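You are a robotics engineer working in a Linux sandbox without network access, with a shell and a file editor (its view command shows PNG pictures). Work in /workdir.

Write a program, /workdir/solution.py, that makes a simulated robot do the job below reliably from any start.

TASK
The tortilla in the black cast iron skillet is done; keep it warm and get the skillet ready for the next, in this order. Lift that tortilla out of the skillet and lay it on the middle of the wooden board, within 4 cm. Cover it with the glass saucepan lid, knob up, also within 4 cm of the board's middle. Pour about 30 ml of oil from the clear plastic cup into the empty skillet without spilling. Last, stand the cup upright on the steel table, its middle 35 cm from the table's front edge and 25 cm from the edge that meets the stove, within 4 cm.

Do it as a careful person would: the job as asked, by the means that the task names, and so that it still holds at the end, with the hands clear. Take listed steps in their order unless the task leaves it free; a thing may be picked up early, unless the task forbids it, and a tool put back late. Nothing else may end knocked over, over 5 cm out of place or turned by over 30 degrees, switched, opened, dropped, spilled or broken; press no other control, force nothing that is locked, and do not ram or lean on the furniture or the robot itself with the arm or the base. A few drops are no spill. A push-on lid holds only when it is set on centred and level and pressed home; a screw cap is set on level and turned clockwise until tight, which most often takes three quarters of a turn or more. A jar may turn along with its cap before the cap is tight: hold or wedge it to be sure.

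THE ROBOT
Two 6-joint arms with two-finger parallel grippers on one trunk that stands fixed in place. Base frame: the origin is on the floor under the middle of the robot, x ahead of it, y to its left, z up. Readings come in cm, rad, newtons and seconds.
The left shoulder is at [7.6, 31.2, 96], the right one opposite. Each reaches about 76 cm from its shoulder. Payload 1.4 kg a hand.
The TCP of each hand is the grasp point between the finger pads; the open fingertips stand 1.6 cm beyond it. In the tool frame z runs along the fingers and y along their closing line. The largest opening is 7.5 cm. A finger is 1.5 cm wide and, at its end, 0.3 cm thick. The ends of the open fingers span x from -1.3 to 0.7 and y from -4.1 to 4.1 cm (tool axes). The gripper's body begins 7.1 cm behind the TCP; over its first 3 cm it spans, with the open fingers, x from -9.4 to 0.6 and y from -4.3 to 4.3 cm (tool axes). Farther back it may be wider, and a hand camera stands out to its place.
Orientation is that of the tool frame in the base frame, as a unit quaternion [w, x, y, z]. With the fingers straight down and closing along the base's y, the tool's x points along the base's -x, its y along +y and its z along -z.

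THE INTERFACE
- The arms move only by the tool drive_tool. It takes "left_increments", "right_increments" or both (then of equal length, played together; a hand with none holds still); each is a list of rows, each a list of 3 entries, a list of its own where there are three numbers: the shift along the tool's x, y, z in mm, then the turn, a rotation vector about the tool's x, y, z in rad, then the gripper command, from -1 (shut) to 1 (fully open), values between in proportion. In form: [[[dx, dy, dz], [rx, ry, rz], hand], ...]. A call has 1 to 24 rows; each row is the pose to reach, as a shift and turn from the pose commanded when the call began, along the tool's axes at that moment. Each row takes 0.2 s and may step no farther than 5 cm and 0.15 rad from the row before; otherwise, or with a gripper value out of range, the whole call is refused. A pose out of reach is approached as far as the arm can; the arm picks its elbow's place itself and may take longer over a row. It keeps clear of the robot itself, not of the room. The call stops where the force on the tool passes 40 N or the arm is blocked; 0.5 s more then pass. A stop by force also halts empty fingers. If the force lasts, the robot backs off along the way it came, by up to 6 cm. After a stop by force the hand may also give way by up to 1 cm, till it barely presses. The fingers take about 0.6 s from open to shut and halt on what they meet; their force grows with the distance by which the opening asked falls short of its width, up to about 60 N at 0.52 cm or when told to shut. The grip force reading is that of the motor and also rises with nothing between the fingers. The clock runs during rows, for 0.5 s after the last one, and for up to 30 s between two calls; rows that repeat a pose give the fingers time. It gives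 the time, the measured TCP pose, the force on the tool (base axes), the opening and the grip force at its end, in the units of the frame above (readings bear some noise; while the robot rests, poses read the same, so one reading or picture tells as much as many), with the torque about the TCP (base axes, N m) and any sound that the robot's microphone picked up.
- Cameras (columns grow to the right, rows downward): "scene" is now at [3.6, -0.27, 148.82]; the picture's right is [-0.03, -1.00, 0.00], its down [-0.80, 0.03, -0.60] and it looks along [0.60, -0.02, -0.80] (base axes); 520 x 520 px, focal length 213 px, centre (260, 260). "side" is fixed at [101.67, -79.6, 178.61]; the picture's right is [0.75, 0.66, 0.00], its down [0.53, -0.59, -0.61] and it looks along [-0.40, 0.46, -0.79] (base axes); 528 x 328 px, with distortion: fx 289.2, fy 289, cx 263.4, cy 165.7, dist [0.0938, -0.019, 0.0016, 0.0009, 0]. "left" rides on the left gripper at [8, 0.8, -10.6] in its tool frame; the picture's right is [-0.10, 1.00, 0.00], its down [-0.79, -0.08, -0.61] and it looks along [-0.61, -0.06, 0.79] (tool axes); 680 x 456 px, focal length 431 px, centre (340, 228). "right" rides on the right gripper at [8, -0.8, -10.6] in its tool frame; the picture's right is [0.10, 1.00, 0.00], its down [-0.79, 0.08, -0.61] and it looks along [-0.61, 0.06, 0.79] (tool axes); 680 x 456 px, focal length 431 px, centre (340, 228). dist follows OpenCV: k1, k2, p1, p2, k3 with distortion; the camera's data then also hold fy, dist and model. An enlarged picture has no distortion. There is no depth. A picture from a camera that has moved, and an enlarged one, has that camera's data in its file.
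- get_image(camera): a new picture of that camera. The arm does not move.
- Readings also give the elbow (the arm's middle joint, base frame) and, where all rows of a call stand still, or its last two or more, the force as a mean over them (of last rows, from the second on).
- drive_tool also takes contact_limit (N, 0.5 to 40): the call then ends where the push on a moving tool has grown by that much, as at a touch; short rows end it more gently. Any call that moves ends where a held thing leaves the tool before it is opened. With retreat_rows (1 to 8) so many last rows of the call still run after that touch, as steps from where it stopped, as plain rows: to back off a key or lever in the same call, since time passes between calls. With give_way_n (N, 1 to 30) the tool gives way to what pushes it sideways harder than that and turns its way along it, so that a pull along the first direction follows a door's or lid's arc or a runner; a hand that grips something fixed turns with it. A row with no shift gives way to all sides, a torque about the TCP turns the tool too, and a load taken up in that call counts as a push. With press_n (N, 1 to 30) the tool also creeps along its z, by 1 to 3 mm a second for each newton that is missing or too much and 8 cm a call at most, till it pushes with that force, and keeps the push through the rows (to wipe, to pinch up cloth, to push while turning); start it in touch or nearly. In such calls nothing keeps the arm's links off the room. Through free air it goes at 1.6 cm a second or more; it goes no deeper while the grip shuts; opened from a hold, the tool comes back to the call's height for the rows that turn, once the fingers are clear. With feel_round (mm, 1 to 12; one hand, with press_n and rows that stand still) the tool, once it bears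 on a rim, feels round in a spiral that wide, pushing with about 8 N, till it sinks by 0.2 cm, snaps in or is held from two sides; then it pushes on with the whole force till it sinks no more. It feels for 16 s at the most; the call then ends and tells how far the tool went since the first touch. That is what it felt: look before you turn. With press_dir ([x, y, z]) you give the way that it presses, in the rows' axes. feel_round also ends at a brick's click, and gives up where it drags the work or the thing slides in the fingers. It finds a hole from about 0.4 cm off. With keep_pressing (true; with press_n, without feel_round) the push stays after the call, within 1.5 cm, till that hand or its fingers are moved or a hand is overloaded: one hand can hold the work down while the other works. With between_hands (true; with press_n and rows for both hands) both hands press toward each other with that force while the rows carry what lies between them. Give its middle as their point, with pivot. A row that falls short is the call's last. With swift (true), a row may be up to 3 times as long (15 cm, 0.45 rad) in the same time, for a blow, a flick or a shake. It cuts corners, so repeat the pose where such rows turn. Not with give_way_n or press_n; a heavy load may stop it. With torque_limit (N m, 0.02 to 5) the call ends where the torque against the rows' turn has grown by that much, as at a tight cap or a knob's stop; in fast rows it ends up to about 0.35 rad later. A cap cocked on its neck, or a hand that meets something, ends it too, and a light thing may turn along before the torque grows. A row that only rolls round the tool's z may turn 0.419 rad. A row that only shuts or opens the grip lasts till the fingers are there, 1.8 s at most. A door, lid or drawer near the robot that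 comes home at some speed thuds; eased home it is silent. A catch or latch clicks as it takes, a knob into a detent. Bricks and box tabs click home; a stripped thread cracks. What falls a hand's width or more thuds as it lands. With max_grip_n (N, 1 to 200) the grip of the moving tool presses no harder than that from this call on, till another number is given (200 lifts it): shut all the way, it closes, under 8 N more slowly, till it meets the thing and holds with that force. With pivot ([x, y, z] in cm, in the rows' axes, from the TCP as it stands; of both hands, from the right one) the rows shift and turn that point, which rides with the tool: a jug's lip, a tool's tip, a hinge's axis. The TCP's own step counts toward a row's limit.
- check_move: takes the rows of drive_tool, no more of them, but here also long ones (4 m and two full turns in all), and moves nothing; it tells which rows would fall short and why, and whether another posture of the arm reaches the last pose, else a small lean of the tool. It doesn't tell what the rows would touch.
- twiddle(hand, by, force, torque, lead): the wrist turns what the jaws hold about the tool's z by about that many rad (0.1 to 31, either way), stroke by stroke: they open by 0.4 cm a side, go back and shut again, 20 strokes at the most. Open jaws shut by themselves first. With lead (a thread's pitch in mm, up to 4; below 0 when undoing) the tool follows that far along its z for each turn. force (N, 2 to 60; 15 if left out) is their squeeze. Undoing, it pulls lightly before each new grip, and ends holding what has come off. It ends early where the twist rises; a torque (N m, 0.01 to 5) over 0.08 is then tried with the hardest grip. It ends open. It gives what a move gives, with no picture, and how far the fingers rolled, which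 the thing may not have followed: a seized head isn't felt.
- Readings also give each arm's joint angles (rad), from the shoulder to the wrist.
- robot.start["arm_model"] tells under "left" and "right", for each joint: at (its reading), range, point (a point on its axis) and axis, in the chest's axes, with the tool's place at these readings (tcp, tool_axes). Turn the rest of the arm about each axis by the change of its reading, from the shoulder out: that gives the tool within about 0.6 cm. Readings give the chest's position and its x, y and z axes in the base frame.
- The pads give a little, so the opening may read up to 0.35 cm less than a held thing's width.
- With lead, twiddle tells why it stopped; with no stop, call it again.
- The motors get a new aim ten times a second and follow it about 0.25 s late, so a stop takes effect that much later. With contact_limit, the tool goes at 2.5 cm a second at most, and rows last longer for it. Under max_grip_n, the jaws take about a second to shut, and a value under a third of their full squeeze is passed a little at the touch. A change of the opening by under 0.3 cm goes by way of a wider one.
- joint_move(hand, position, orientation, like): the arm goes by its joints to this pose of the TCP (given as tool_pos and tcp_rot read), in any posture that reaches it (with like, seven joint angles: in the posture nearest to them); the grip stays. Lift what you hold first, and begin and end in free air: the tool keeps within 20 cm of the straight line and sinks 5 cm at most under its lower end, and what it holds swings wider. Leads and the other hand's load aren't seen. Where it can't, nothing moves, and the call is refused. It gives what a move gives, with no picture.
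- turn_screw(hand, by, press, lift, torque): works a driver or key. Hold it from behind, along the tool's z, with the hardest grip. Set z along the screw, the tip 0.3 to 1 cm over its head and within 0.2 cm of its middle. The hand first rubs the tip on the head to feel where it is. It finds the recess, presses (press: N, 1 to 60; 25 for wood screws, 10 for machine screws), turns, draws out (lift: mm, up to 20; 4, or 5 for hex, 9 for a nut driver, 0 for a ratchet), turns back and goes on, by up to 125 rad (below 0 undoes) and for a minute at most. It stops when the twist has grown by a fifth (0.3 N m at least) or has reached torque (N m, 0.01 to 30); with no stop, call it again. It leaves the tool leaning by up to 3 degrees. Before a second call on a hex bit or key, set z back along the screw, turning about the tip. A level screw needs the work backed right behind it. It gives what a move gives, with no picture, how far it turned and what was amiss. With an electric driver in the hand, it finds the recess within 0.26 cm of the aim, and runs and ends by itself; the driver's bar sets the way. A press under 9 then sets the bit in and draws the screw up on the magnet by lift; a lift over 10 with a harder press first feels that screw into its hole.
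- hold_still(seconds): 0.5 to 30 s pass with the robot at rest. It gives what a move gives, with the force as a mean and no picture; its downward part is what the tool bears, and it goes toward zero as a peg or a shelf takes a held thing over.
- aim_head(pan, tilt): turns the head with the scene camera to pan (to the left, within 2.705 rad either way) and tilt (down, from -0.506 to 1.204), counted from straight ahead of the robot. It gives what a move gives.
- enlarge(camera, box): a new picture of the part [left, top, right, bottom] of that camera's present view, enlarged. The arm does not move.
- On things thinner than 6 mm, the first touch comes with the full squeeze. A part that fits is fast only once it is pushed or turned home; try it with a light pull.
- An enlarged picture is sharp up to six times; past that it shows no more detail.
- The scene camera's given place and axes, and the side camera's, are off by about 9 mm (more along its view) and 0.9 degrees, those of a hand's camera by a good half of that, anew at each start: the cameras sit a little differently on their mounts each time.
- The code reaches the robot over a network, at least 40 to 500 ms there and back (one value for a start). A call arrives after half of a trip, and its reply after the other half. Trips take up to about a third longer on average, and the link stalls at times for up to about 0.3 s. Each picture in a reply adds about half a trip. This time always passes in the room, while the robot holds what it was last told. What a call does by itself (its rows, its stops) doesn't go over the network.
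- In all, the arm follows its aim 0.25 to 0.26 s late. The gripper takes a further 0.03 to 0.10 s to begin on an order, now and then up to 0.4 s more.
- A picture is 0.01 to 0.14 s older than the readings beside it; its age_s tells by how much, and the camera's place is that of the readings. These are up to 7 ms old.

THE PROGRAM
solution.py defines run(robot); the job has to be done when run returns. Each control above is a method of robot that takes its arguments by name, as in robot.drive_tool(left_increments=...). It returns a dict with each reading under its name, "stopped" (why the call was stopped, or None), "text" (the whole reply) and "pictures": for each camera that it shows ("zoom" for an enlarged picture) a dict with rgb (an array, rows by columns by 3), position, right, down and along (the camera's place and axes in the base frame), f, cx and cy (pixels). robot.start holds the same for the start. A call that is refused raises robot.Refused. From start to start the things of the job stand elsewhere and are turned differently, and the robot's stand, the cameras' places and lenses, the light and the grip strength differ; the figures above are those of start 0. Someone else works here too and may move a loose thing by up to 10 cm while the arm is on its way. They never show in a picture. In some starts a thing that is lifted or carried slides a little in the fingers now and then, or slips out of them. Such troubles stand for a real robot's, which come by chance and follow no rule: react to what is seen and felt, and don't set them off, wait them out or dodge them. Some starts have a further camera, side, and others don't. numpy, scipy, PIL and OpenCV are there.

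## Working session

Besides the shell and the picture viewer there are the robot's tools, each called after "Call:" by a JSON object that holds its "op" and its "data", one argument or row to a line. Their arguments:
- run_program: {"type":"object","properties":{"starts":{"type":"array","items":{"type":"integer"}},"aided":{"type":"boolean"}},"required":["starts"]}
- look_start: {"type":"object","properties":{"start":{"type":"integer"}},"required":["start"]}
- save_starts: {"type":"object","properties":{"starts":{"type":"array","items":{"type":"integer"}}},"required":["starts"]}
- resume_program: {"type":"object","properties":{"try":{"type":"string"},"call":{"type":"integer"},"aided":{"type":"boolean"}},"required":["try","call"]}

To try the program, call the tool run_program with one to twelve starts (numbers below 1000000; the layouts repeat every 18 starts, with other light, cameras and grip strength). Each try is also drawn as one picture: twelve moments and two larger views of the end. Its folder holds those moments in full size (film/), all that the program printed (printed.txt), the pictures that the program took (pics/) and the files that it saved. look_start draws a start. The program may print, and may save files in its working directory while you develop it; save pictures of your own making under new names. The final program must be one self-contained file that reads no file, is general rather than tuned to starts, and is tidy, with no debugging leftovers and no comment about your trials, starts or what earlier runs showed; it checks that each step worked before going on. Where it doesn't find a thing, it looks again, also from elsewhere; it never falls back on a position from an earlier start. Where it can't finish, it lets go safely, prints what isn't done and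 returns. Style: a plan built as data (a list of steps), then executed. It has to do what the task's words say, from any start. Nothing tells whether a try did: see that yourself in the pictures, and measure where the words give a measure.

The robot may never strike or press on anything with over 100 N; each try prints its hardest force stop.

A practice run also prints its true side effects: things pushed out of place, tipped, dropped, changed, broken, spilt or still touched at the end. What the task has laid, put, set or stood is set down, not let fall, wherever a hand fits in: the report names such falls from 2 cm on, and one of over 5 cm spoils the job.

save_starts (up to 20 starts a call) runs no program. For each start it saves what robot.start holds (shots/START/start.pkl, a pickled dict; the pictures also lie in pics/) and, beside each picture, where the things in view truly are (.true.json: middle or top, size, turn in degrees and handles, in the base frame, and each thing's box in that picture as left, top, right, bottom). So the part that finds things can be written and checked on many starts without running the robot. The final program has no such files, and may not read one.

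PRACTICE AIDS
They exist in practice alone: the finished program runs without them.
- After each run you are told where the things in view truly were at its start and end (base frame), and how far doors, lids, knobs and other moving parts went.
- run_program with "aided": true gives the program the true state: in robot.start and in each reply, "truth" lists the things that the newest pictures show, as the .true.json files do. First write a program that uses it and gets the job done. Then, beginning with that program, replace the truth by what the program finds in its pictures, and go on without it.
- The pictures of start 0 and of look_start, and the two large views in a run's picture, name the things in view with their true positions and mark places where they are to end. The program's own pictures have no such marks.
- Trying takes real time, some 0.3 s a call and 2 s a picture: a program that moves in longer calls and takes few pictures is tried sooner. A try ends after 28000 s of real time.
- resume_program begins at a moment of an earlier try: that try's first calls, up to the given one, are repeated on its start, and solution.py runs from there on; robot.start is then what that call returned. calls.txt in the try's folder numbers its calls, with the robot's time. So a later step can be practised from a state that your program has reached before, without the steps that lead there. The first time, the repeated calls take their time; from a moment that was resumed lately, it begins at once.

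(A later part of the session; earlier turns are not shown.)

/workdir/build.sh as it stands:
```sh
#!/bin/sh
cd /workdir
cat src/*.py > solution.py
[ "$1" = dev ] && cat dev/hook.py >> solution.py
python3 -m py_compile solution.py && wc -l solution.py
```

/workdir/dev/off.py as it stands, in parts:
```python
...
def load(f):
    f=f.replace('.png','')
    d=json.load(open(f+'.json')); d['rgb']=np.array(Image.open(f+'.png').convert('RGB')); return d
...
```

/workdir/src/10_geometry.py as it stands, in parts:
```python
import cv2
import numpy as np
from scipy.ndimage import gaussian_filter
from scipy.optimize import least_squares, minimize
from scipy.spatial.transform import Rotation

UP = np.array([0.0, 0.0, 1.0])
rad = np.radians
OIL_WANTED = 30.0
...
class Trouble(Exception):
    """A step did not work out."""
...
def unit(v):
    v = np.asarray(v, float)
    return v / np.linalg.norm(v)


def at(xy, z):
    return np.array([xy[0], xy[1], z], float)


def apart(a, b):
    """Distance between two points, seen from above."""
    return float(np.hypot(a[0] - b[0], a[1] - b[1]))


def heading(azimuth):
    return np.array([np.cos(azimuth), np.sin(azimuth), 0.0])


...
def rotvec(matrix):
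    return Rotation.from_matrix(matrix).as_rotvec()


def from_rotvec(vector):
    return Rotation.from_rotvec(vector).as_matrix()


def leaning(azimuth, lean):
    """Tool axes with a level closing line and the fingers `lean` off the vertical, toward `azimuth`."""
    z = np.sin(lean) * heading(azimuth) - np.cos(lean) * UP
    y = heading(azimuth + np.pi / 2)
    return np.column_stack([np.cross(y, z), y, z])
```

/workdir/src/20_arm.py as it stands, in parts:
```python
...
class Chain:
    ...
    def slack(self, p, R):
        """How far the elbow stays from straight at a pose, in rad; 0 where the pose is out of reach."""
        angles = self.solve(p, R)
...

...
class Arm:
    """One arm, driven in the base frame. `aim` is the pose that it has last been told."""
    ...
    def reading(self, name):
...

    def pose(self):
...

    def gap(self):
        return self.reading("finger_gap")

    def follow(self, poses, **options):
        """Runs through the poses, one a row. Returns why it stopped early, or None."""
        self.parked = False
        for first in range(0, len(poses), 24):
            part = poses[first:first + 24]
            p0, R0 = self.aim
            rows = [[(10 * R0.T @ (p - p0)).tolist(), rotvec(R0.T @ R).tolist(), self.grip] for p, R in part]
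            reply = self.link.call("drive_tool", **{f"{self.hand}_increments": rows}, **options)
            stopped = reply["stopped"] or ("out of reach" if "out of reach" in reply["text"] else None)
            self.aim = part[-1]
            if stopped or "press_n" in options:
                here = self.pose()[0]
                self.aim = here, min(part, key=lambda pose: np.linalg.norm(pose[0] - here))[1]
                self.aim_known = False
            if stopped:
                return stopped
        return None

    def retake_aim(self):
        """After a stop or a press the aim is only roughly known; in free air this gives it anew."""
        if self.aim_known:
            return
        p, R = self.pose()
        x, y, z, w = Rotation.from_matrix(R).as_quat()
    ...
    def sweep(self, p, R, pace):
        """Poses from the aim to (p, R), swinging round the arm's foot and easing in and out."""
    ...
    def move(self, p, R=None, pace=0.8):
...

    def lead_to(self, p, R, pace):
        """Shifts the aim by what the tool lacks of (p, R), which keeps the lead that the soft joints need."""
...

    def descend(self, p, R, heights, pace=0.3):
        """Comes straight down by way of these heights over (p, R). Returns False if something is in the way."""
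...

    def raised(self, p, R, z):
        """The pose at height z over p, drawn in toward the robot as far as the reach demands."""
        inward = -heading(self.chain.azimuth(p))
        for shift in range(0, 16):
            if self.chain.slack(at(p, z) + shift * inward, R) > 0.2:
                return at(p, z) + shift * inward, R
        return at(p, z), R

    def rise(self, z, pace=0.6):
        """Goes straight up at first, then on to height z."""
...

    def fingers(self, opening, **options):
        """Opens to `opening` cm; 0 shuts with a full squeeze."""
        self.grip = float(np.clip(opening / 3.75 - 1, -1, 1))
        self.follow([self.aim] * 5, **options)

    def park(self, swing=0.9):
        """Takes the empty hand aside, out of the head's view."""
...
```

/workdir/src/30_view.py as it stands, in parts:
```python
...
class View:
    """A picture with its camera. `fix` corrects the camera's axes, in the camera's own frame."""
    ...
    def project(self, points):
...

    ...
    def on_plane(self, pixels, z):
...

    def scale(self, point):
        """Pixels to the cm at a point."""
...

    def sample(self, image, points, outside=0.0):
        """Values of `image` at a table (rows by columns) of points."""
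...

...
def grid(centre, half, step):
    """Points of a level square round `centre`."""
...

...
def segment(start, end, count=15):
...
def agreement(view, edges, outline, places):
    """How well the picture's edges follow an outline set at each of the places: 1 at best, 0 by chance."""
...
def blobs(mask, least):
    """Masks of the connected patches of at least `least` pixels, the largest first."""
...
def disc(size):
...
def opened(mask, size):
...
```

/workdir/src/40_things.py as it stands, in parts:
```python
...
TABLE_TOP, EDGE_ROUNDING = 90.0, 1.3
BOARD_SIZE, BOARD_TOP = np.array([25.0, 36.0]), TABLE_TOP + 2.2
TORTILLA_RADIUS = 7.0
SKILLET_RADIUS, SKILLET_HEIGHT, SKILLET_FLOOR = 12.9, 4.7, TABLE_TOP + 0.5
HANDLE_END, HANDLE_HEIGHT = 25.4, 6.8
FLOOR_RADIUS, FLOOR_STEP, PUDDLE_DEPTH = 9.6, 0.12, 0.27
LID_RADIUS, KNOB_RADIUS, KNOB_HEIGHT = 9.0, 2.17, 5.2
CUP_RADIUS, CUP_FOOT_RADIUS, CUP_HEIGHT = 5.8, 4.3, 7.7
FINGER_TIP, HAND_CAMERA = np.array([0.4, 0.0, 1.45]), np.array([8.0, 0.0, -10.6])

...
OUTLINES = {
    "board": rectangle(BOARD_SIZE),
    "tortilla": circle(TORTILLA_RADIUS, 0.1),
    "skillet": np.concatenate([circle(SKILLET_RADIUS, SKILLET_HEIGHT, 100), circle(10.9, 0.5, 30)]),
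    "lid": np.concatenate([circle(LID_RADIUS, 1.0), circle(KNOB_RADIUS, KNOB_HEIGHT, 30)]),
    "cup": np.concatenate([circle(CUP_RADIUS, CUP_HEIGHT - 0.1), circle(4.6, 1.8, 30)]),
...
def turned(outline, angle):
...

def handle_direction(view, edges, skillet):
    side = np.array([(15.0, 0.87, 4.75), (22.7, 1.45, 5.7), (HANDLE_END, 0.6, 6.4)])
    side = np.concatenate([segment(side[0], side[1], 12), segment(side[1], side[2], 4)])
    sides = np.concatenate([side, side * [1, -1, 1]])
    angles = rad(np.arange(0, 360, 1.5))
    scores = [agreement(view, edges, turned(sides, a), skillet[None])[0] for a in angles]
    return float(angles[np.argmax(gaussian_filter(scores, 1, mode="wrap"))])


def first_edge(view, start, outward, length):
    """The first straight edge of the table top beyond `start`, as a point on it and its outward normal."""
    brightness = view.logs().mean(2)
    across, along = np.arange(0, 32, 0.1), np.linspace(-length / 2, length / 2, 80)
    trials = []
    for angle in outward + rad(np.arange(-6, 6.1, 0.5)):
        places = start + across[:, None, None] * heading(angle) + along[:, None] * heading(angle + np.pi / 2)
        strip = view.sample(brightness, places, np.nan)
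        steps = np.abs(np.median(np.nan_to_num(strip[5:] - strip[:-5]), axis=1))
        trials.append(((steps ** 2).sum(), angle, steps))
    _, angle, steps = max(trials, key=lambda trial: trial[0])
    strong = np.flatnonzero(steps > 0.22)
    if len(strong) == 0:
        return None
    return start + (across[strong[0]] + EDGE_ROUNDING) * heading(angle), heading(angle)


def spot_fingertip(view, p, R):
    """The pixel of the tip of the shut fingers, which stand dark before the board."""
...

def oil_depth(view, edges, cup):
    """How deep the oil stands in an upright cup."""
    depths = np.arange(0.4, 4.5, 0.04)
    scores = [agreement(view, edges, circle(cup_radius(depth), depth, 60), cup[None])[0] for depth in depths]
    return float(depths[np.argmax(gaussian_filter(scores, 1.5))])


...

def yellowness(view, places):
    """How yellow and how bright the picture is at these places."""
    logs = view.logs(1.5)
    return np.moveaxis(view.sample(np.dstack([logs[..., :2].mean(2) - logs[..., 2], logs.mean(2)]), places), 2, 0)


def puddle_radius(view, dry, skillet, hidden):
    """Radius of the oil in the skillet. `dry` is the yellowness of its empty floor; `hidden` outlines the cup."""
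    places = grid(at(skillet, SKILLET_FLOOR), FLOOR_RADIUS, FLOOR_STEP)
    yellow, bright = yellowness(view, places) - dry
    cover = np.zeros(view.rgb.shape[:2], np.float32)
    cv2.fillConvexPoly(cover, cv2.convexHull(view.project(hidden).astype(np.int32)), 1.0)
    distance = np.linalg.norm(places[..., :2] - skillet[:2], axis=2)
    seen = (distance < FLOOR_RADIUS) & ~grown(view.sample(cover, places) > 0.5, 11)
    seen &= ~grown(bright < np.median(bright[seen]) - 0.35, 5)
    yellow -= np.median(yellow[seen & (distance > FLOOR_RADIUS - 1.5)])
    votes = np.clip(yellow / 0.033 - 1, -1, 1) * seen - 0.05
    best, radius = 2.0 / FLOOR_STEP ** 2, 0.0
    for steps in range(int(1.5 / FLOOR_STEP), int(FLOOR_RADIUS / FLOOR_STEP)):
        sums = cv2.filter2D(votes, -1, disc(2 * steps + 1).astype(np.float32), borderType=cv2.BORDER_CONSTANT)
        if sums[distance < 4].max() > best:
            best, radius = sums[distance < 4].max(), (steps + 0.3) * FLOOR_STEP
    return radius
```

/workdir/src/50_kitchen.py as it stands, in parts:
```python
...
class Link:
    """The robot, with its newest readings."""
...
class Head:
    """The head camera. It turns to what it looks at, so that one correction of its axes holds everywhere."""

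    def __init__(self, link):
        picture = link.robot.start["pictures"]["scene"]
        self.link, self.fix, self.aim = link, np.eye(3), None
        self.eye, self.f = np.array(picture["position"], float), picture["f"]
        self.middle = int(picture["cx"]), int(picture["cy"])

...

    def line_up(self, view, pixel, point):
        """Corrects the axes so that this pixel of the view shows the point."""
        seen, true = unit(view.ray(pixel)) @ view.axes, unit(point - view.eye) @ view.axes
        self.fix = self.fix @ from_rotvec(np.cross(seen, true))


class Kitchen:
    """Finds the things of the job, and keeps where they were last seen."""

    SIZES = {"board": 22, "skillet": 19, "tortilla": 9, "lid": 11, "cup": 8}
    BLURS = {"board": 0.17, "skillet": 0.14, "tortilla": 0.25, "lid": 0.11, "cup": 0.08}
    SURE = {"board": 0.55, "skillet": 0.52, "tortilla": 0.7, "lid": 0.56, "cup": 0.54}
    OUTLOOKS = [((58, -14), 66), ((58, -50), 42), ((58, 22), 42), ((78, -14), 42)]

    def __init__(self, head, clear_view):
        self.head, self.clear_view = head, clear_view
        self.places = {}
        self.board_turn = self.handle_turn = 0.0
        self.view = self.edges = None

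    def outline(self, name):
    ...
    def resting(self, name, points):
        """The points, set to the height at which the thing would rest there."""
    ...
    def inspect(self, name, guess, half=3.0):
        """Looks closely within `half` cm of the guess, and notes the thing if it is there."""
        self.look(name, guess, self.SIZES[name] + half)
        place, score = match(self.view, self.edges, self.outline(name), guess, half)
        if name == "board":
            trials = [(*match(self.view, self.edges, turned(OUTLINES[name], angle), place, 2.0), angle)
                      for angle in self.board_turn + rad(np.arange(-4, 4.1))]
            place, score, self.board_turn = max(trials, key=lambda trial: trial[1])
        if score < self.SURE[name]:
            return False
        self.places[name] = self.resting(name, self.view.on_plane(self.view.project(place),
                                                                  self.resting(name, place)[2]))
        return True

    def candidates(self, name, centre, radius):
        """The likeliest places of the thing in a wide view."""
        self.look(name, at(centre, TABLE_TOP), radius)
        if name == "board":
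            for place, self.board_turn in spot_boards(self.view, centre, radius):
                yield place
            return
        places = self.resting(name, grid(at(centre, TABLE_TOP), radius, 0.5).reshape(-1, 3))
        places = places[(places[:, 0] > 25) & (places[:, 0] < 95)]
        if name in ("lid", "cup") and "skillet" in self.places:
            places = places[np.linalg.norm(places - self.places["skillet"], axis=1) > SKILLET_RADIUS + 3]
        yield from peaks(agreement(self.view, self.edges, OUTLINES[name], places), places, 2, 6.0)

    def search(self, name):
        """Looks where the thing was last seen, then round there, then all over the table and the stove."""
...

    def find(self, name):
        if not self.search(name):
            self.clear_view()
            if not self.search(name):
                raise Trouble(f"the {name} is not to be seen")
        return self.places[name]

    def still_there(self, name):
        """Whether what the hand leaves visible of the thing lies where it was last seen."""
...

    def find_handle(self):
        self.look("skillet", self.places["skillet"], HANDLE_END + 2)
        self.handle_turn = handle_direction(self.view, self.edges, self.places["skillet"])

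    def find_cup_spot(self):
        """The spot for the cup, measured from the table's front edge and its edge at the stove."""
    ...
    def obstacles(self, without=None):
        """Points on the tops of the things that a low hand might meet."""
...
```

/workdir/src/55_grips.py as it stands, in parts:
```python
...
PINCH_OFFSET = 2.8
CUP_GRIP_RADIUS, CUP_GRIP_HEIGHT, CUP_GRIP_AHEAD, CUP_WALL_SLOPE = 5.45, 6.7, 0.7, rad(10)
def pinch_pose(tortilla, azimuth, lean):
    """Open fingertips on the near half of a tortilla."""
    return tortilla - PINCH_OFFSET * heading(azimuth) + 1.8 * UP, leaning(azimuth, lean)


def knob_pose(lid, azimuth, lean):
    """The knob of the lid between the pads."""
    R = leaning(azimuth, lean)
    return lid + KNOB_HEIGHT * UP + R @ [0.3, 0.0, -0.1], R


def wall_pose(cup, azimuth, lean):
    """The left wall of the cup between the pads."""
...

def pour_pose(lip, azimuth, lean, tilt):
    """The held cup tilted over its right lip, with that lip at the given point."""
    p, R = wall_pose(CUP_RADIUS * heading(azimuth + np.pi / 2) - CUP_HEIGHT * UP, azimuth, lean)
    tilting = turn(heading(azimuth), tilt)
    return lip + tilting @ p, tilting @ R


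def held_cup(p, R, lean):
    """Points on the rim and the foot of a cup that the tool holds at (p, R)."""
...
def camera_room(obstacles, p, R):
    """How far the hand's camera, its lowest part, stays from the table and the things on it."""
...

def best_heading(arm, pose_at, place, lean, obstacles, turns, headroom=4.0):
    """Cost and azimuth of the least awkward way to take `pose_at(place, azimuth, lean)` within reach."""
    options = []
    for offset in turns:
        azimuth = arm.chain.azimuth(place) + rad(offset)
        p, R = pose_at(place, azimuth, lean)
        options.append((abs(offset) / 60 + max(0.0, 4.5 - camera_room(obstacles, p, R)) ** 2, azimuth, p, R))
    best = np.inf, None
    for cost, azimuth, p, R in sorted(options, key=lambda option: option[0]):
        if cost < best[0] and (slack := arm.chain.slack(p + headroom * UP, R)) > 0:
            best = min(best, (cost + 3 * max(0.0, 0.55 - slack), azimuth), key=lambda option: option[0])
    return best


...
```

View /workdir/pics/a.png

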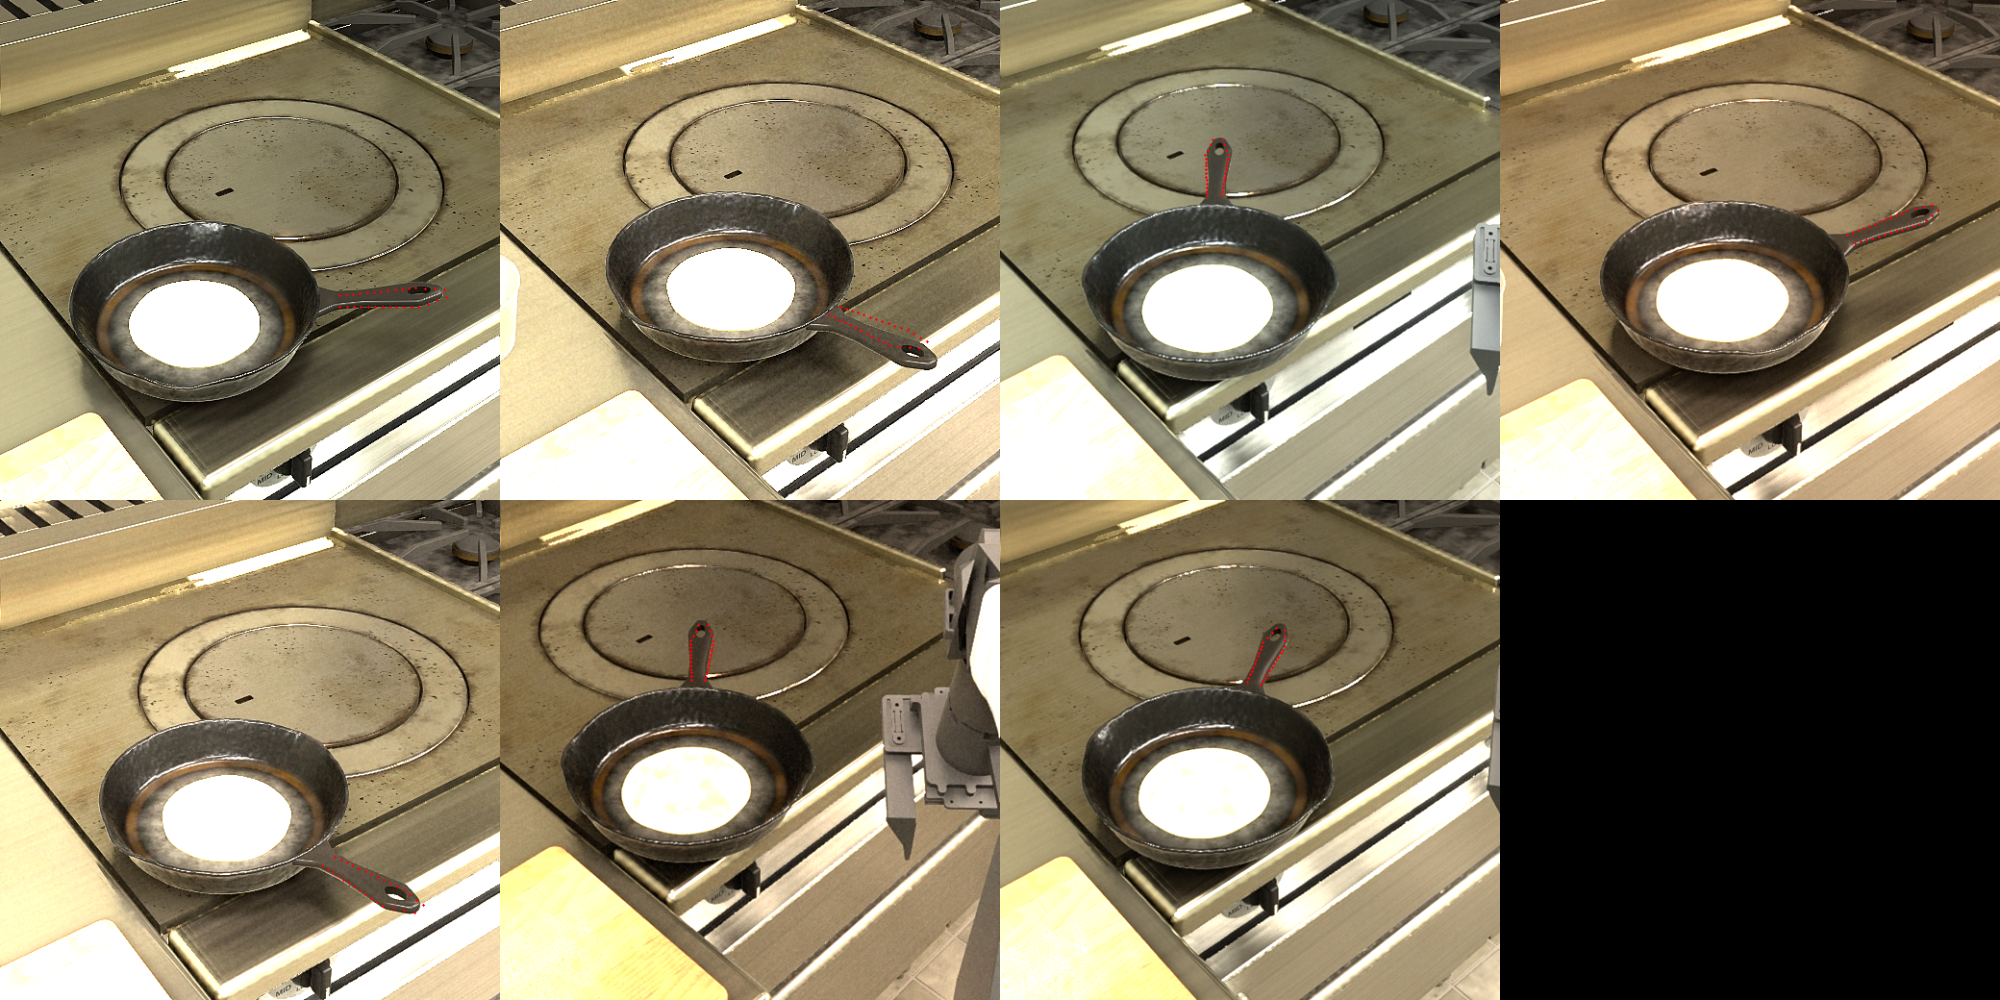

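```bash
cd /workdir && cp -r src src_v1 && python3 - <<'E'
import re
def sub(f, a, b):
    s=open(f).read(); assert s.count(a)==1,(f,a,s.count(a)); open(f,'w').write(s.replace(a,b))
sub('src/10_geometry.py','import cv2\n','from collections import namedtuple\n\nimport cv2\n')
sub('src/10_geometry.py','from scipy.ndimage import gaussian_filter\nfrom scipy.optimize import least_squares, minimize\n','from scipy.ndimage import binary_fill_holes\n')
sub('src/20_arm.py','''            if stopped or "press_n" in options:
                here = self.pose()[0]
                self.aim = here, min(part, key=lambda pose: np.linalg.norm(pose[0] - here))[1]
                self.aim_known = False
            if stopped:
                return stopped
        return None
''','''            if stopped:
                here = self.pose()[0]
                self.aim = here, min(part, key=lambda pose: np.linalg.norm(pose[0] - here))[1]
                self.aim_known = False
                return stopped
            if "press_n" in options:
                self.aim, self.aim_known = (self.pose()[0], self.aim[1]), False
        return None
''')
sub('src/20_arm.py','''    def raised(self''','''    def lower_to_touch(self, p, R):
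        """Lowers what the hand holds until it stands, which is expected with the tool at (p, R)."""
        if not self.descend(p, R, (3.5, 2.6, 1.8, 1.2), pace=0.2) and self.pose()[0][2] > p[2] + 2.5:
            raise Trouble(f"something is under the {self.hand} hand's load")
        for _ in range(7):
            height = self.pose()[0][2]
            self.lead_to(at(p, height - 0.5), R, pace=0.1)
            now = self.pose()[0][2]
            if now < p[2] - 0.7 or self.aim[0][2] < now - 1.8 or (now < p[2] + 0.8 and height - now < 0.2):
                return

    def pressing(self, force):
        return dict(press_n=force, press_dir=(self.aim[1].T @ -UP).tolist())

    def press_level(self, p, R, force):
        """Presses the open fingertips down at (p, R) and rolls the hand until both bear alike."""
        left = R[:, 1]
        ahead = np.cross(left, UP)
        for count in range(12):
            here, axes = self.pose()
            twist = self.reading("moment") @ ahead if count else 0.0
            if count > 3 and abs(twist) < 0.11:
                return
            roll = rad(np.clip(twist / 0.17, -2.0, 2.0))
            pitch = rotvec(R @ axes.T) @ left
            goal = self.aim[0] + at(p - here, 0), from_rotvec(roll * ahead + pitch * left) @ self.aim[1]
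            if self.follow(self.sweep(*goal, 0.3) + [goal] * 5, **self.pressing(force)):
                raise Trouble(f"the {self.hand} hand was stopped while pressing")

    def raised(self''')
sub('src/40_things.py','np.array([0.4, 0.0, 1.45])','np.array([0.55, 0.0, 1.5])')
s=open('src/40_things.py').read()
a=s.index('def handle_direction'); b=s.index('def first_edge')
s=s[:a]+'''def spot_tortilla(view, places, step):
    """Middle of the palest broad patch at these places, and its area as a share of a flat tortilla's."""
    logs = view.logs(max(0.8, 0.2 * view.scale(places.mean((0, 1)))))
    pale = view.sample(2 * logs[..., 1] - logs[..., 0], places)
    core = cv2.erode(pale, disc(int(4 / step) | 1), borderValue=0)
    seed = np.unravel_index(core.argmax(), core.shape)
    patch = next(blob for blob in blobs(opened(pale > core.max() - 0.14, 3), 1) if blob[seed])
    patch = binary_fill_holes(patch)
    return places[patch].mean(0), patch.sum() * step ** 2 / (np.pi * TORTILLA_RADIUS ** 2)


def handle_direction(view, edges, skillet):
    side = np.array([(15.0, 0.87, 4.75), (22.7, 1.45, 5.7), (HANDLE_END, 0.6, 6.4)])
    side = np.concatenate([segment(side[0], side[1], 12), segment(side[1], side[2], 4)])
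    places = grid(skillet, 0.3, 0.3)
    return max(rad(np.arange(360)), key=lambda angle: np.minimum(
        *(agreement(view, edges, turned(side * [1, sign, 1], angle), places) for sign in (1, -1))).max())


'''+s[b:]
a=s.index('def oil_depth'); b=s.index('def yellowness')
s=s[:a]+s[b:]
open('src/40_things.py','w').write(s)

s=open('src/50_kitchen.py').read()
a=s.index('    def __init__(self, link):\n        picture'); b=s.index('    def line_up')
s=s[:a]+'''    EYE_AHEAD = 9.0

    def __init__(self, link):
        picture = link.robot.start["pictures"]["scene"]
        self.link, self.fix, self.aim = link, np.eye(3), None
        self.neck = picture["position"] - self.EYE_AHEAD * heading(link.state["head pan, tilt"][0]) + UP
        self.f, self.middle = picture["f"], np.array([picture["cx"], picture["cy"]])

    def look(self, point, radius):
        """An enlarged view of `radius` cm round the point."""
        x, y, z = point - self.neck
        ahead = np.hypot(x, y) - self.EYE_AHEAD
        aim = float(np.arctan2(y, x)), float(min(1.2, np.arctan2(-z, ahead)))
        if aim != self.aim:
            self.link.call("aim_head", pan=aim[0], tilt=aim[1])
            self.aim = aim
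        offset = np.round(self.f * self.fix[2, :2])
        half = min(int(self.f * radius / np.hypot(ahead, z)), *(self.middle - np.abs(offset)))
        box = [int(edge) for sign in (-1, 1) for edge in self.middle + offset + sign * half]
        return View(self.link.call("enlarge", camera="scene", box=box)["pictures"]["zoom"], self.fix)

'''+s[b:]
open('src/50_kitchen.py','w').write(s)
f='src/50_kitchen.py'
sub(f,'"skillet": 0.52, "tortilla": 0.7, "lid"','"skillet": 0.52, "lid"')
sub(f,'''        self.board_turn = self.handle_turn = 0.0
''','''        self.board_turn = self.handle_turn = self.tortilla_spread = 0.0
''')
sub(f,'''        place, score = match(self.view, self.edges, self.outline(name), guess, half)
        if name == "board":
            trials = [(*match(self.view, self.edges, turned(OUTLINES[name], angle), place, 2.0), angle)
                      for angle in self.board_turn + rad(np.arange(-4, 4.1))]
            place, score, self.board_turn = max(trials, key=lambda trial: trial[1])
        if score < self.SURE[name]:
            return False
        self.places[name] = self.resting(name, self.view.on_plane(self.view.project(place),
                                                                  self.resting(name, place)[2]))
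        return True
''','''        if name == "tortilla":
            place, self.tortilla_spread = spot_tortilla(self.view, grid(guess, self.SIZES[name] + half, 0.2), 0.2)
            sure = 0.35 < self.tortilla_spread < 1.35 and apart(place, guess) < half + 1
        else:
            place, score = match(self.view, self.edges, self.outline(name), guess, half)
            if name == "board":
                trials = [(*match(self.view, self.edges, turned(OUTLINES[name], angle), place, 2.0), angle)
                          for angle in self.board_turn + rad(np.arange(-4, 4.1))]
                place, score, self.board_turn = max(trials, key=lambda trial: trial[1])
            sure = score > self.SURE[name]
        if sure:
            height = self.resting(name, place)[2]
            self.places[name] = self.resting(name, self.view.on_plane(self.view.project(place), height))
        return sure
''')
sub(f,'''        places = self.resting(name, grid(at(centre, TABLE_TOP), radius, 0.5).reshape(-1, 3))
        places = places[(places[:, 0] > 25) & (places[:, 0] < 95)]
''','''        places = grid(at(centre, TABLE_TOP), radius, 0.5)
        places = places[(places[:, 0, 0] > 25) & (places[:, 0, 0] < 95)]
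        if name == "tortilla":
            yield self.resting(name, spot_tortilla(self.view, places[:, places[0, :, 1] < 25], 0.5)[0])
            return
        places = self.resting(name, places.reshape(-1, 3))
''')
sub(f,'''    def find(self, name):
        if not self.search(name):
            self.clear_view()
            if not self.search(name):
''','''    def find(self, name, expected=None):
        if expected is not None:
            self.places[name] = self.resting(name, expected)
        if not self.search(name):
            self.clear_view()
            if not self.search(name):
''')
sub(f,'''    def find_handle(self):
        self.look("skillet", self.places["skillet"], HANDLE_END + 2)
        self.handle_turn = handle_direction(self.view, self.edges, self.places["skillet"])
''','''    def find_skillet(self):
        """Finds the skillet and, where that is news, the way its handle points."""
        last, place = self.places.get("skillet"), self.find("skillet")
        if last is None or apart(last, place) > 1.0:
            self.look("skillet", place, HANDLE_END + 2)
            self.handle_turn = handle_direction(self.view, self.edges, place)
        return place
''')
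sub('src/55_grips.py','''    return tortilla - PINCH_OFFSET * heading(azimuth) + 1.8 * UP, leaning(azimuth, lean)
''','''    R = leaning(azimuth, lean)
    return tortilla - PINCH_OFFSET * heading(azimuth) + 0.2 * UP - R @ FINGER_TIP, R
''')
E
cat > src/70_job.py <<'E'
# ---------------------------------------------------------------- the job

Grip = namedtuple("Grip", "name p R lean")

OPENINGS = {"tortilla": 7.5, "lid": 7.5, "cup": 4.1}
HELD_GAPS = {"tortilla": (0.1, 2.5), "lid": (3.0, 4.8), "cup": (0.1, 1.2)}
PINCH_LEANS, KNOB_LEANS, WALL_LEANS = range(20, 53, 3), range(25, 66, 4), range(48, 71, 2)
PINCH_TURNS, KNOB_TURNS, WALL_TURNS = range(-30, 31, 10), range(-20, 21, 10), range(-20, 61, 10)
PINCH_FORCE = 8
LID_CARRY_HEIGHT = BOARD_TOP + KNOB_HEIGHT + 3.0
CUP_CARRY_HEIGHT = TABLE_TOP + HANDLE_HEIGHT + CUP_GRIP_HEIGHT + 2.5
DRY_TILT, LAST_TILT = rad(40), rad(72)


class Cook:
    """The steps of the job and their checks."""

    def __init__(self, robot):
        self.link = Link(robot)
        self.head = Head(self.link)
        self.left, self.right = Arm(self.link, "left"), Arm(self.link, "right")
        self.kitchen = Kitchen(self.head, self.clear_view)
        self.held = {}
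        self.cup_spot = self.dry_floor = None
        self.poured = 0.0

    # ------------------------------------------------------------ common moves

    def clear_view(self, swing=1.25):
        for arm in (self.right, self.left):
            if arm not in self.held:
                arm.park(swing)

    def clear_hands(self):
        self.clear_view(swing=0.9)

    def approach(self, arm, name, plan, retreat, heights=None):
        """Brings the hand over a thing and, by way of `heights`, down to it; anew if it has been moved meanwhile.

        `plan` turns the thing's place into the pose over it and the grip to go to.
        """
        hidden = False
        for _ in range(4):
            place = self.kitchen.places[name]
            hover, grip = plan(place)
            arm.move(*hover, pace=0.35 if arm in self.held else 0.8)
            if hidden or self.kitchen.still_there(name):
                if heights is None:
                    return grip
                if arm.descend(grip.p, grip.R, heights) and (hidden or self.kitchen.still_there(name)):
                    return grip
            retreat()
            hidden = apart(self.kitchen.find(name), place) < 1.0
        raise Trouble(f"the hand does not get to the {name}")

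    def close_on(self, arm, grip, **options):
        arm.fingers(0, **options)
        self.held[arm] = grip
        self.check_hold(arm)

    def check_hold(self, arm):
        name = self.held[arm].name
        least, most = HELD_GAPS[name]
        if not least < arm.gap() < most:
            raise Trouble(f"the {name} is not in the fingers as it should be")

    def set_down(self, arm, grip):
        """Lowers what the hand holds to where `grip` would take it, lets go and leaves."""
        if grip.name == "tortilla":
            arm.descend(grip.p, grip.R, (5.0, 3.0, 1.8, 0.8), pace=0.25)
        else:
            arm.lower_to_touch(grip.p, grip.R)
        arm.fingers(OPENINGS[grip.name])
        del self.held[arm]
        arm.rise(arm.TRAVEL_HEIGHT)
        arm.park()

    def let_go(self):
        """Sets what a hand still holds down where it was taken, and takes both hands away."""
        for arm in (self.right, self.left):
            if arm in self.held and arm.gap() > 0.1:
                grip = self.held[arm]
                if apart(arm.pose()[0], grip.p) > 2:
                    height = CUP_CARRY_HEIGHT if grip.name == "cup" else arm.TRAVEL_HEIGHT
                    arm.rise(height, pace=0.3)
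                    arm.move(*arm.raised(grip.p, grip.R, height), pace=0.3)
                self.set_down(arm, grip)
            self.held.pop(arm, None)
            arm.park()

    # ------------------------------------------------------------ getting ready

    def line_up_head(self):
        """Shows the head a fingertip before the board, which ties what it sees to where the hands go."""
        arm, board = self.right, self.kitchen.find("board")
        arm.fingers(0)
        for shift in ((-4, -4), (0, 0), (2, -6)):
            p = at(board[:2] + shift, BOARD_TOP + 5)
            lean, (azimuth,) = best_grip(arm, lambda p, azimuth, lean: (p, leaning(azimuth, lean)), [p],
                                         range(6, 40, 3), self.kitchen.obstacles(), [0], headroom=6)
            arm.move(p + 6 * UP, leaning(azimuth, lean))
            arm.move(p)
            p, R = arm.pose()
            view = self.head.look(p, 8)
            pixel = spot_fingertip(view, p, R)
            arm.move(p + 6 * UP)
            if pixel is not None:
                self.head.line_up(view, pixel, p + R @ FINGER_TIP)
                arm.park()
                return
        raise Trouble("the fingertip is not to be seen")

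    def survey(self):
        kitchen = self.kitchen
        kitchen.find("board")
        kitchen.find("tortilla", expected=kitchen.find_skillet())
        kitchen.find("lid")
        kitchen.find("cup")
        self.cup_spot = kitchen.find_cup_spot()

    # ------------------------------------------------------------ the tortilla

    def lay_tortilla(self):
        arm, kitchen = self.right, self.kitchen

        def plan(place):
            lean, (azimuth,) = best_grip(arm, pinch_pose, [place], PINCH_LEANS, kitchen.obstacles(), PINCH_TURNS)
            grip = Grip("tortilla", *pinch_pose(place, azimuth, lean), lean)
            return arm.raised(grip.p, grip.R, arm.TRAVEL_HEIGHT), grip

        def retreat():
            arm.park()
            kitchen.find_skillet()

        kitchen.find("tortilla")
        arm.open_on_the_way(OPENINGS["tortilla"])
        grip = self.approach(arm, "tortilla", plan, retreat, heights=(3.5, 2.2, 1.0))
        arm.press_level(grip.p, grip.R, PINCH_FORCE)
        self.close_on(arm, grip, **arm.pressing(PINCH_FORCE))
        arm.rise(arm.TRAVEL_HEIGHT)
        self.check_hold(arm)
        lifted = arm.aim
        grip = self.approach(arm, "board", plan, lambda: arm.move(*lifted, pace=0.35))
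        self.check_hold(arm)
        self.set_down(arm, grip)
        kitchen.places["tortilla"] = kitchen.places["board"]

    def tortilla_is_laid(self):
        board, tortilla = self.kitchen.find("board"), self.kitchen.find("tortilla")
        return apart(tortilla, board) < 2.6 and self.kitchen.tortilla_spread > 0.75

    # ------------------------------------------------------------ the lid

    def cover_tortilla(self):
        arm, kitchen = self.left, self.kitchen
        offset = 0.8 * (kitchen.places["tortilla"] - kitchen.places["board"])

        def fetch(lid):
            lean, (azimuth, _) = best_grip(arm, knob_pose, [lid, kitchen.places["board"] + offset], KNOB_LEANS,
                                           kitchen.obstacles("lid"), KNOB_TURNS)
            grip = Grip("lid", *knob_pose(lid, azimuth, lean), lean)
            return arm.raised(grip.p, grip.R, grip.p[2] + 7), grip

        def bring(board):
            lean, (azimuth,) = best_grip(arm, knob_pose, [board + offset], [np.degrees(self.held[arm].lean)],
                                         kitchen.obstacles("lid"), KNOB_TURNS)
            grip = Grip("lid", *knob_pose(board + offset, azimuth, lean), lean)
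            return (at(grip.p, LID_CARRY_HEIGHT), grip.R), grip

        kitchen.find("lid")
        arm.open_on_the_way(OPENINGS["lid"])
        grip = self.approach(arm, "lid", fetch, arm.park, heights=(3.5, 2.5, 1.6, 0.8, 0.0))
        self.close_on(arm, grip)
        lifted = at(grip.p, LID_CARRY_HEIGHT), grip.R
        arm.move(*lifted, pace=0.25)
        self.check_hold(arm)
        grip = self.approach(arm, "board", bring, lambda: arm.move(*lifted, pace=0.35))
        self.check_hold(arm)
        self.set_down(arm, grip)
        kitchen.places["tortilla"] = kitchen.places["board"] + offset / 0.8
        kitchen.places["lid"] = kitchen.places["board"] + offset

    def tortilla_is_covered(self):
        kitchen = self.kitchen
        before = kitchen.places["board"]
        kitchen.places["tortilla"] = kitchen.places["tortilla"] + kitchen.find("board") - before
        lid = kitchen.find("lid")
        return apart(lid, kitchen.places["board"]) < 3.2 and apart(lid, kitchen.places["tortilla"]) < 2.2

    def keep_covered(self):
        if not self.tortilla_is_covered():
            self.cover_tortilla()

    # ------------------------------------------------------------ the oil

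    def take_cup(self):
        arm, kitchen = self.right, self.kitchen

        def fetch(cup):
            lean, (azimuth, _) = best_grip(arm, wall_pose, [cup, self.cup_spot], WALL_LEANS,
                                           kitchen.obstacles("cup"), WALL_TURNS)
            grip = Grip("cup", *wall_pose(cup, azimuth, lean), lean)
            return arm.raised(grip.p, grip.R, grip.p[2] + 9), grip

        if arm not in self.held:
            kitchen.find("cup")
            arm.open_on_the_way(OPENINGS["cup"])
            self.close_on(arm, self.approach(arm, "cup", fetch, arm.park, heights=(3.5, 2.5, 1.6, 0.8, 0.0)))
            arm.rise(CUP_CARRY_HEIGHT, pace=0.3)
        self.check_hold(arm)

    def measure_oil(self):
        skillet = self.kitchen.places["skillet"]
        cup = held_cup(*self.right.pose(), self.held[self.right].lean)
        self.poured = np.pi * puddle_radius(self.head.look(skillet, 14), self.dry_floor, skillet, cup) ** 2 * PUDDLE_DEPTH

    def pour_oil(self):
        arm, kitchen = self.right, self.kitchen
        skillet = kitchen.find_skillet()
        if self.dry_floor is None:
            self.dry_floor = yellowness(self.head.look(skillet, 14), skillet)
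        self.take_cup()
        lifted, lean = arm.aim, self.held[arm].lean

        def plan(skillet):
            azimuth = pouring_heading(arm, skillet, lean)
            upright = pour_pose(skillet, azimuth, lean, 0.0)
            return upright, lambda tilt: pour_pose(skillet, azimuth, lean, tilt)

        pose_at = self.approach(arm, "skillet", plan, lambda: arm.move(*lifted, pace=0.3))
        try:
            if arm.follow([pose_at(tilt) for tilt in np.linspace(0, DRY_TILT, 21)[1:]]):
                raise Trouble("the cup could not be tilted")
            if not kitchen.still_there("skillet"):
                raise Trouble("the skillet is not under the cup")
            self.trickle(arm, pose_at)
        finally:
            arm.move(*pose_at(DRY_TILT), pace=0.5)
            arm.follow([pose_at(tilt) for tilt in np.linspace(DRY_TILT, 0, 17)[1:]])
        self.measure_oil()

    def trickle(self, arm, pose_at):
        """Tilts the cup little by little, so that the puddle grows ever more slowly, until it is large enough."""
        tilt, history = DRY_TILT, []
        while tilt < LAST_TILT and len(history) < 80:
            self.check_hold(arm)
            self.measure_oil()
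            history.append((self.link.state["time"], self.poured))
            then, before = history[-3:][0]
            flow = max(0.0, self.poured - before) / max(history[-1][0] - then, 1.0)
            missing = OIL_WANTED - self.poured
            if missing < 0.6 + 1.3 * flow:
                return
            tilt += rad(np.clip(0.6 * (np.clip(missing / 7, 0.8, 2.5) - flow), 0.0, 1.5))
            if arm.follow([pose_at(tilt)] * 4):
                raise Trouble("the cup could not be tilted further")

    def oil_is_poured(self):
        if self.poured > 1.3 * OIL_WANTED:
            print(f"More oil than asked has gone into the skillet: about {self.poured:.0f} ml.")
        return self.poured > 0.85 * OIL_WANTED

    def stand_cup(self):
        arm = self.right
        self.take_cup()
        lean, (azimuth,) = best_grip(arm, wall_pose, [self.cup_spot], [np.degrees(self.held[arm].lean)],
                                     self.kitchen.obstacles("cup"), WALL_TURNS)
        grip = Grip("cup", *wall_pose(self.cup_spot, azimuth, lean), lean)
        arm.move(*arm.raised(grip.p, grip.R, CUP_CARRY_HEIGHT), pace=0.3)
        self.check_hold(arm)
        self.set_down(arm, grip)
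        self.kitchen.places["cup"] = self.cup_spot

    def cup_is_in_place(self):
        return apart(self.kitchen.find("cup"), self.cup_spot) < 2.5


# ---------------------------------------------------------------- the plan

Step = namedtuple("Step", "title do check tries", defaults=(None, 3))

PLAN = [
    Step("take the hands out of the view", Cook.clear_hands),
    Step("line the head camera up with the hands", Cook.line_up_head),
    Step("find the things and the table's edges", Cook.survey),
    Step("lay the tortilla on the middle of the board", Cook.lay_tortilla, Cook.tortilla_is_laid, 6),
    Step("cover the tortilla with the lid", Cook.cover_tortilla, Cook.tortilla_is_covered, 4),
    Step("pour the oil into the skillet", Cook.pour_oil, Cook.oil_is_poured, 4),
    Step("stand the cup on its spot", Cook.stand_cup, Cook.cup_is_in_place, 4),
    Step("see that the lid still covers the tortilla", Cook.keep_covered, Cook.tortilla_is_covered),
]


def attempt(cook, action):
    """Whether the action ran without trouble and did not answer False."""
    try:
        return action(cook) is not False
    except (Trouble, cook.link.robot.Refused) as trouble:
        print(f"Trouble: {trouble}.")
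        if action is not Cook.let_go:
            attempt(cook, Cook.let_go)
        return False


def run(robot):
    cook = Cook(robot)
    for number, step in enumerate(PLAN):
        for _ in range(step.tries):
            if attempt(cook, step.do) and (step.check is None or attempt(cook, step.check)):
                break
        else:
            attempt(cook, Cook.let_go)
            print("Not done: " + "; ".join(rest.title for rest in PLAN[number:]) + ".")
            return
    print(f"Done, with about {cook.poured:.0f} ml of oil in the skillet.")
E
python3 - <<'E'
def sub(f, a, b):
    s=open(f).read(); assert s.count(a)==1,(f,a,s.count(a)); open(f,'w').write(s.replace(a,b))
sub('/workdir/src/20_arm.py','''    def fingers(self, opening, **options):
        """Opens to `opening` cm; 0 shuts with a full squeeze."""
        self.grip = float(np.clip(opening / 3.75 - 1, -1, 1))
''','''    def open_on_the_way(self, opening):
        self.grip = float(np.clip(opening / 3.75 - 1, -1, 1))

    def fingers(self, opening, **options):
        """Opens to `opening` cm; 0 shuts with a full squeeze."""
        self.open_on_the_way(opening)
''')
sub('/workdir/src/20_arm.py','''    def gap(self):
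        return self.reading("finger_gap")''','''    def gap(self):
        return float(self.reading("finger_gap"))''')
sub('/workdir/src/55_grips.py','''def pour_pose(lip, azimuth, lean, tilt):
    """The held cup tilted over its right lip, with that lip at the given point."""
''','''def pour_pose(skillet, azimuth, lean, tilt):
    """The held cup tilted over its right lip, which sinks over the skillet's middle as the foot swings up."""
    lip = skillet + np.interp(np.degrees(tilt), (0, 25, 40), (16.0, 14.0, 10.0)) * UP
''')
sub('/workdir/src/55_grips.py','''def best_heading(''','''def pouring_heading(arm, skillet, lean):
    for offset in (0, 10, -10, 20, -20, 30, -30):
        azimuth = arm.chain.azimuth(skillet) + rad(offset)
        if all(arm.chain.slack(*pour_pose(skillet, azimuth, lean, rad(tilt))) > 0.15 for tilt in (0, 25, 40, 70)):
            return azimuth
    raise Trouble("the hand does not reach over the skillet")


def best_heading(''')
s=open('/workdir/src/55_grips.py').read().replace('headroom=4.0','headroom=3.0'); open('/workdir/src/55_grips.py','w').write(s)
sub('/workdir/src/40_things.py','''def yellowness(view, places):
    """How yellow and how bright the picture is at these places."""
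''','''def yellowness(view, skillet):
    """How yellow and how bright the picture is over the skillet's floor."""
    places = grid(at(skillet, SKILLET_FLOOR), FLOOR_RADIUS, FLOOR_STEP)
''')
sub('/workdir/src/40_things.py','yellowness(view, places) - dry','yellowness(view, skillet) - dry')
E
cat > dev/hook.py <<'E'


# ---- development hook
import json, time, pickle, builtins
LOG = open("log.txt", "w")
def print(*a):
    builtins.print(*a, file=LOG, flush=True)
    if not str(a[0]).startswith(" "): builtins.print(*a)
def _vd(v, **k): return dict(rgb=v.rgb.astype(np.uint8), eye=v.eye, axes=v.axes, f=v.f, middle=v.middle, **k)
_puddle = puddle_radius
PUD = []
LK = []
def puddle_radius(view, dry, skillet, hidden, *a):
    r = _puddle(view, dry, skillet, hidden, *a)
    PUD.append(_vd(view, skillet=skillet, hidden=hidden, r=r, t=LK[0].state["time"]))
    return r
_yel = yellowness
def yellowness(view, skillet):
    if not PUD: PUD.append(_vd(view, skillet=skillet))
    return _yel(view, skillet)
np.set_printoptions(precision=2, suppress=True, linewidth=200)
T = {}
TN = {"board": "wooden board", "skillet": "cast iron skillet", "tortilla": "tortilla", "lid": "saucepan lid", "cup": "deli cup"}
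N = [0]
def tru(name):
    t = T.get(TN[name])
    if t is None: return None
    c = np.array(t["centre"], float)
    return c - 6.4 * heading(rad(t["yaw"])) if name == "skillet" else c
def brief(name):
    t = T.get(TN[name])
    return "" if t is None else f"{name} {t['centre']} tilt {t.get('tilt')} z {t.get('foot_top_z', t.get('top_z'))} open {t.get('lies_open', '')}"
_call = Link.call
def call(self, name, **kw):
    LK[:] = [self]
    r = _call(self, name, **kw); N[0] += 1
    for t in r.get("truth") or []: T[t["name"]] = t
    if r["stopped"] or "out of reach" in r["text"]: print("!!", N[0], name, r["stopped"], [l[:90] for l in r["text"].split("\n") if "reach" in l][:1])
    if "press_n" in kw:
        a = ARM[0]; p, R = a.pose(); u = unit(at(R[:, 2], 0))
        print("     press", N[0], "roll %.1f" % np.degrees(np.arcsin(R[2, 1])), "M %.2f" % (a.reading("moment") @ u), "Fz", a.reading("contact_force")[2], "pitch %.1f" % np.degrees(np.arccos(-R[2, 2])), p + R @ FINGER_TIP, a.gap(), brief("tortilla"))
    return r
Link.call = call
def wrap(cls, name, after):
    f = getattr(cls, name)
    def g(self, *a, **k):
        r = f(self, *a, **k); after(self, r, *a, **k); return r
    setattr(cls, name, g)
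ARM = []
wrap(Cook, "__init__", lambda c, r, *a: ARM.append(c.right))
LAST = {}
_match = match
def match(*a):
    r = _match(*a); LAST["score"] = max(LAST.get("score", 0), r[1]); return r
def _inspect(self, r, name, *a, **k):
    t = tru(name)
    print("   see", N[0], name, r, "%.2f" % LAST.pop("score", self.tortilla_spread), self.places.get(name), "" if t is None or not r else (self.places[name] - t)[:2])
    if name == "cup" and r: pickle.dump(_vd(self.view, cup=self.places[name]), open("cup%03d.pkl" % N[0], "wb"))
wrap(Kitchen, "inspect", _inspect)
def _still(self, r, name):
    print("   still", N[0], name, r, "%.2f" % agreement(self.view, self.edges, self.outline(name), grid(self.places[name], 0.6, 0.15)).max(), brief(name))
wrap(Kitchen, "still_there", _still)
wrap(Kitchen, "find_cup_spot", lambda s, r: print("   spot", r, "handle", np.degrees(s.handle_turn), T.get(TN["skillet"], {}).get("yaw", 0) % 360))
def _pose(a):
    p, R = a.pose(); return f"at {p} lead {a.aim[0] - p} dR {np.degrees(rotvec(a.aim[1] @ R.T))} F {a.reading('contact_force')} gap {a.gap()}"
wrap(Arm, "lead_to", lambda a, r, p, R, *x, **k: print("     lead", N[0], a.hand, "miss", r, np.degrees(rotvec(R @ a.pose()[1].T)), _pose(a)))
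def _fing(a, r, o, **k):
    print("   fingers", N[0], a.hand, o, _pose(a)); print("      ", brief("lid") if a.hand == "left" else brief("tortilla") + " | " + brief("cup"))
wrap(Arm, "fingers", _fing)
_hold = Cook.check_hold
def check_hold(c, a):
    print("   hold", N[0], _pose(a), brief(c.held[a].name)); _hold(c, a)
Cook.check_hold = check_hold
_best = best_grip
def best_grip(arm, f, places, leans, obs, *a, **k):
    t = time.process_time(); r = _best(arm, f, places, leans, obs, *a, **k)
    print("   grip", f.__name__, round(np.degrees(r[0])), [round(np.degrees(z - arm.chain.azimuth(p))) for z, p in zip(r[1], places)], [round(float(camera_room(obs, *f(p, z, r[0]))), 1) for z, p in zip(r[1], places)], "%.1fs" % (time.process_time() - t)); return r
def _oil(c, r):
    p, R = c.right.pose(); up = R @ wall_pose(np.zeros(3), 0.0, c.held[c.right].lean)[1].T @ UP
    PUD[-1]["tilt"] = np.degrees(np.arccos(up[2]))
    print("   oil", N[0], "t=%.1f" % c.link.state["time"], "%.1f ml" % c.poured, "tilt %.1f" % PUD[-1]["tilt"], brief("cup"))
wrap(Cook, "measure_oil", _oil)
_attempt = attempt
def attempt(cook, action):
    r = _attempt(cook, action)
    print(*([" step"] if r else ["FAILED"]), action.__name__, r, N[0], "t=%.0f" % cook.link.state["time"]); return r
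_run = run
def run(robot):
    for t in robot.start.get("truth") or []: T[t["name"]] = t
    try: _run(robot)
    finally:
        if PUD: pickle.dump(PUD, open("pud.pkl", "wb"))
E
./build.sh dev; cat > dev/t10.py <<'E'
exec(open('/workdir/dev/off.py').read())
import pickle
class Rb: pass
for n in range(18):
    st=pickle.load(open('/workdir/shots/%d/start.pkl'%n,'rb')); rb=Rb(); rb.start=st; L=Link(rb)
    d=json.load(open('/workdir/shots/%d/pics/000_scene.true.json'%n)); T={t['name']:t for t in (d if isinstance(d,list) else d['things'])}
    a=Arm(L,'right'); K=Kitchen(None,None)
    s=T['cast iron skillet']; K.handle_turn=rad(s['yaw']); K.places['skillet']=at(np.array(s['centre'])-6.4*heading(K.handle_turn),90)
    K.places['cup']=at(T['deli cup']['centre'],90); t=at(T['tortilla']['centre'],90.5)
    lean,(az,)=best_grip(a,pinch_pose,[t],range(20,53,3),K.obstacles(),range(-30,31,10))
    print(n,round(np.degrees(lean)),round(np.degrees(az-a.chain.azimuth(t))),'%.1f'%camera_room(K.obstacles(),*pinch_pose(t,az,lean)),'%.2f'%a.chain.slack(*pinch_pose(t,az,lean)),(t-K.places['skillet'])[:2],[round(np.degrees(pouring_heading(a,K.places['skillet'],rad(l))-a.chain.azimuth(K.places['skillet']))) for l in (48,56,66)])
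E
python3 dev/t10.py
```

```text
1188 solution.py
0 20 0 4.9 0.82 [0.3  0.31] [0, 0, 0]
1 29 0 3.5 0.65 [ 0.37 -0.17] [10, 0, 0]
2 20 0 5.0 0.90 [-0.14  0.37] [0, 0, 0]Traceback (most recent call last):
  File "/workdir/dev/t10.py", line 11, in <module>
    print(n,round(np.degrees(lean)),round(np.degrees(az-a.chain.azimuth(t))),'%.1f'%camera_room(K.obstacles(),*pinch_pose(t,az,lean)),'%.2f'%a.chain.slack(*pinch_pose(t,az,lean)),(t-K.places['skillet'])[:2],[round(np.degrees(pouring_heading(a,K.places['skillet'],rad(l))-a.chain.azimuth(K.places['skillet']))) for l in (48,56,66)])
                                                                                                                                                                                                                                 ~~~~~~~~~~~~~~~^^^^^^^^^^^^^^^^^^^^^^^^^^^^^^
  File "<string>", line 54, in pouring_heading
Trouble: the hand does not reach over the skillet
```

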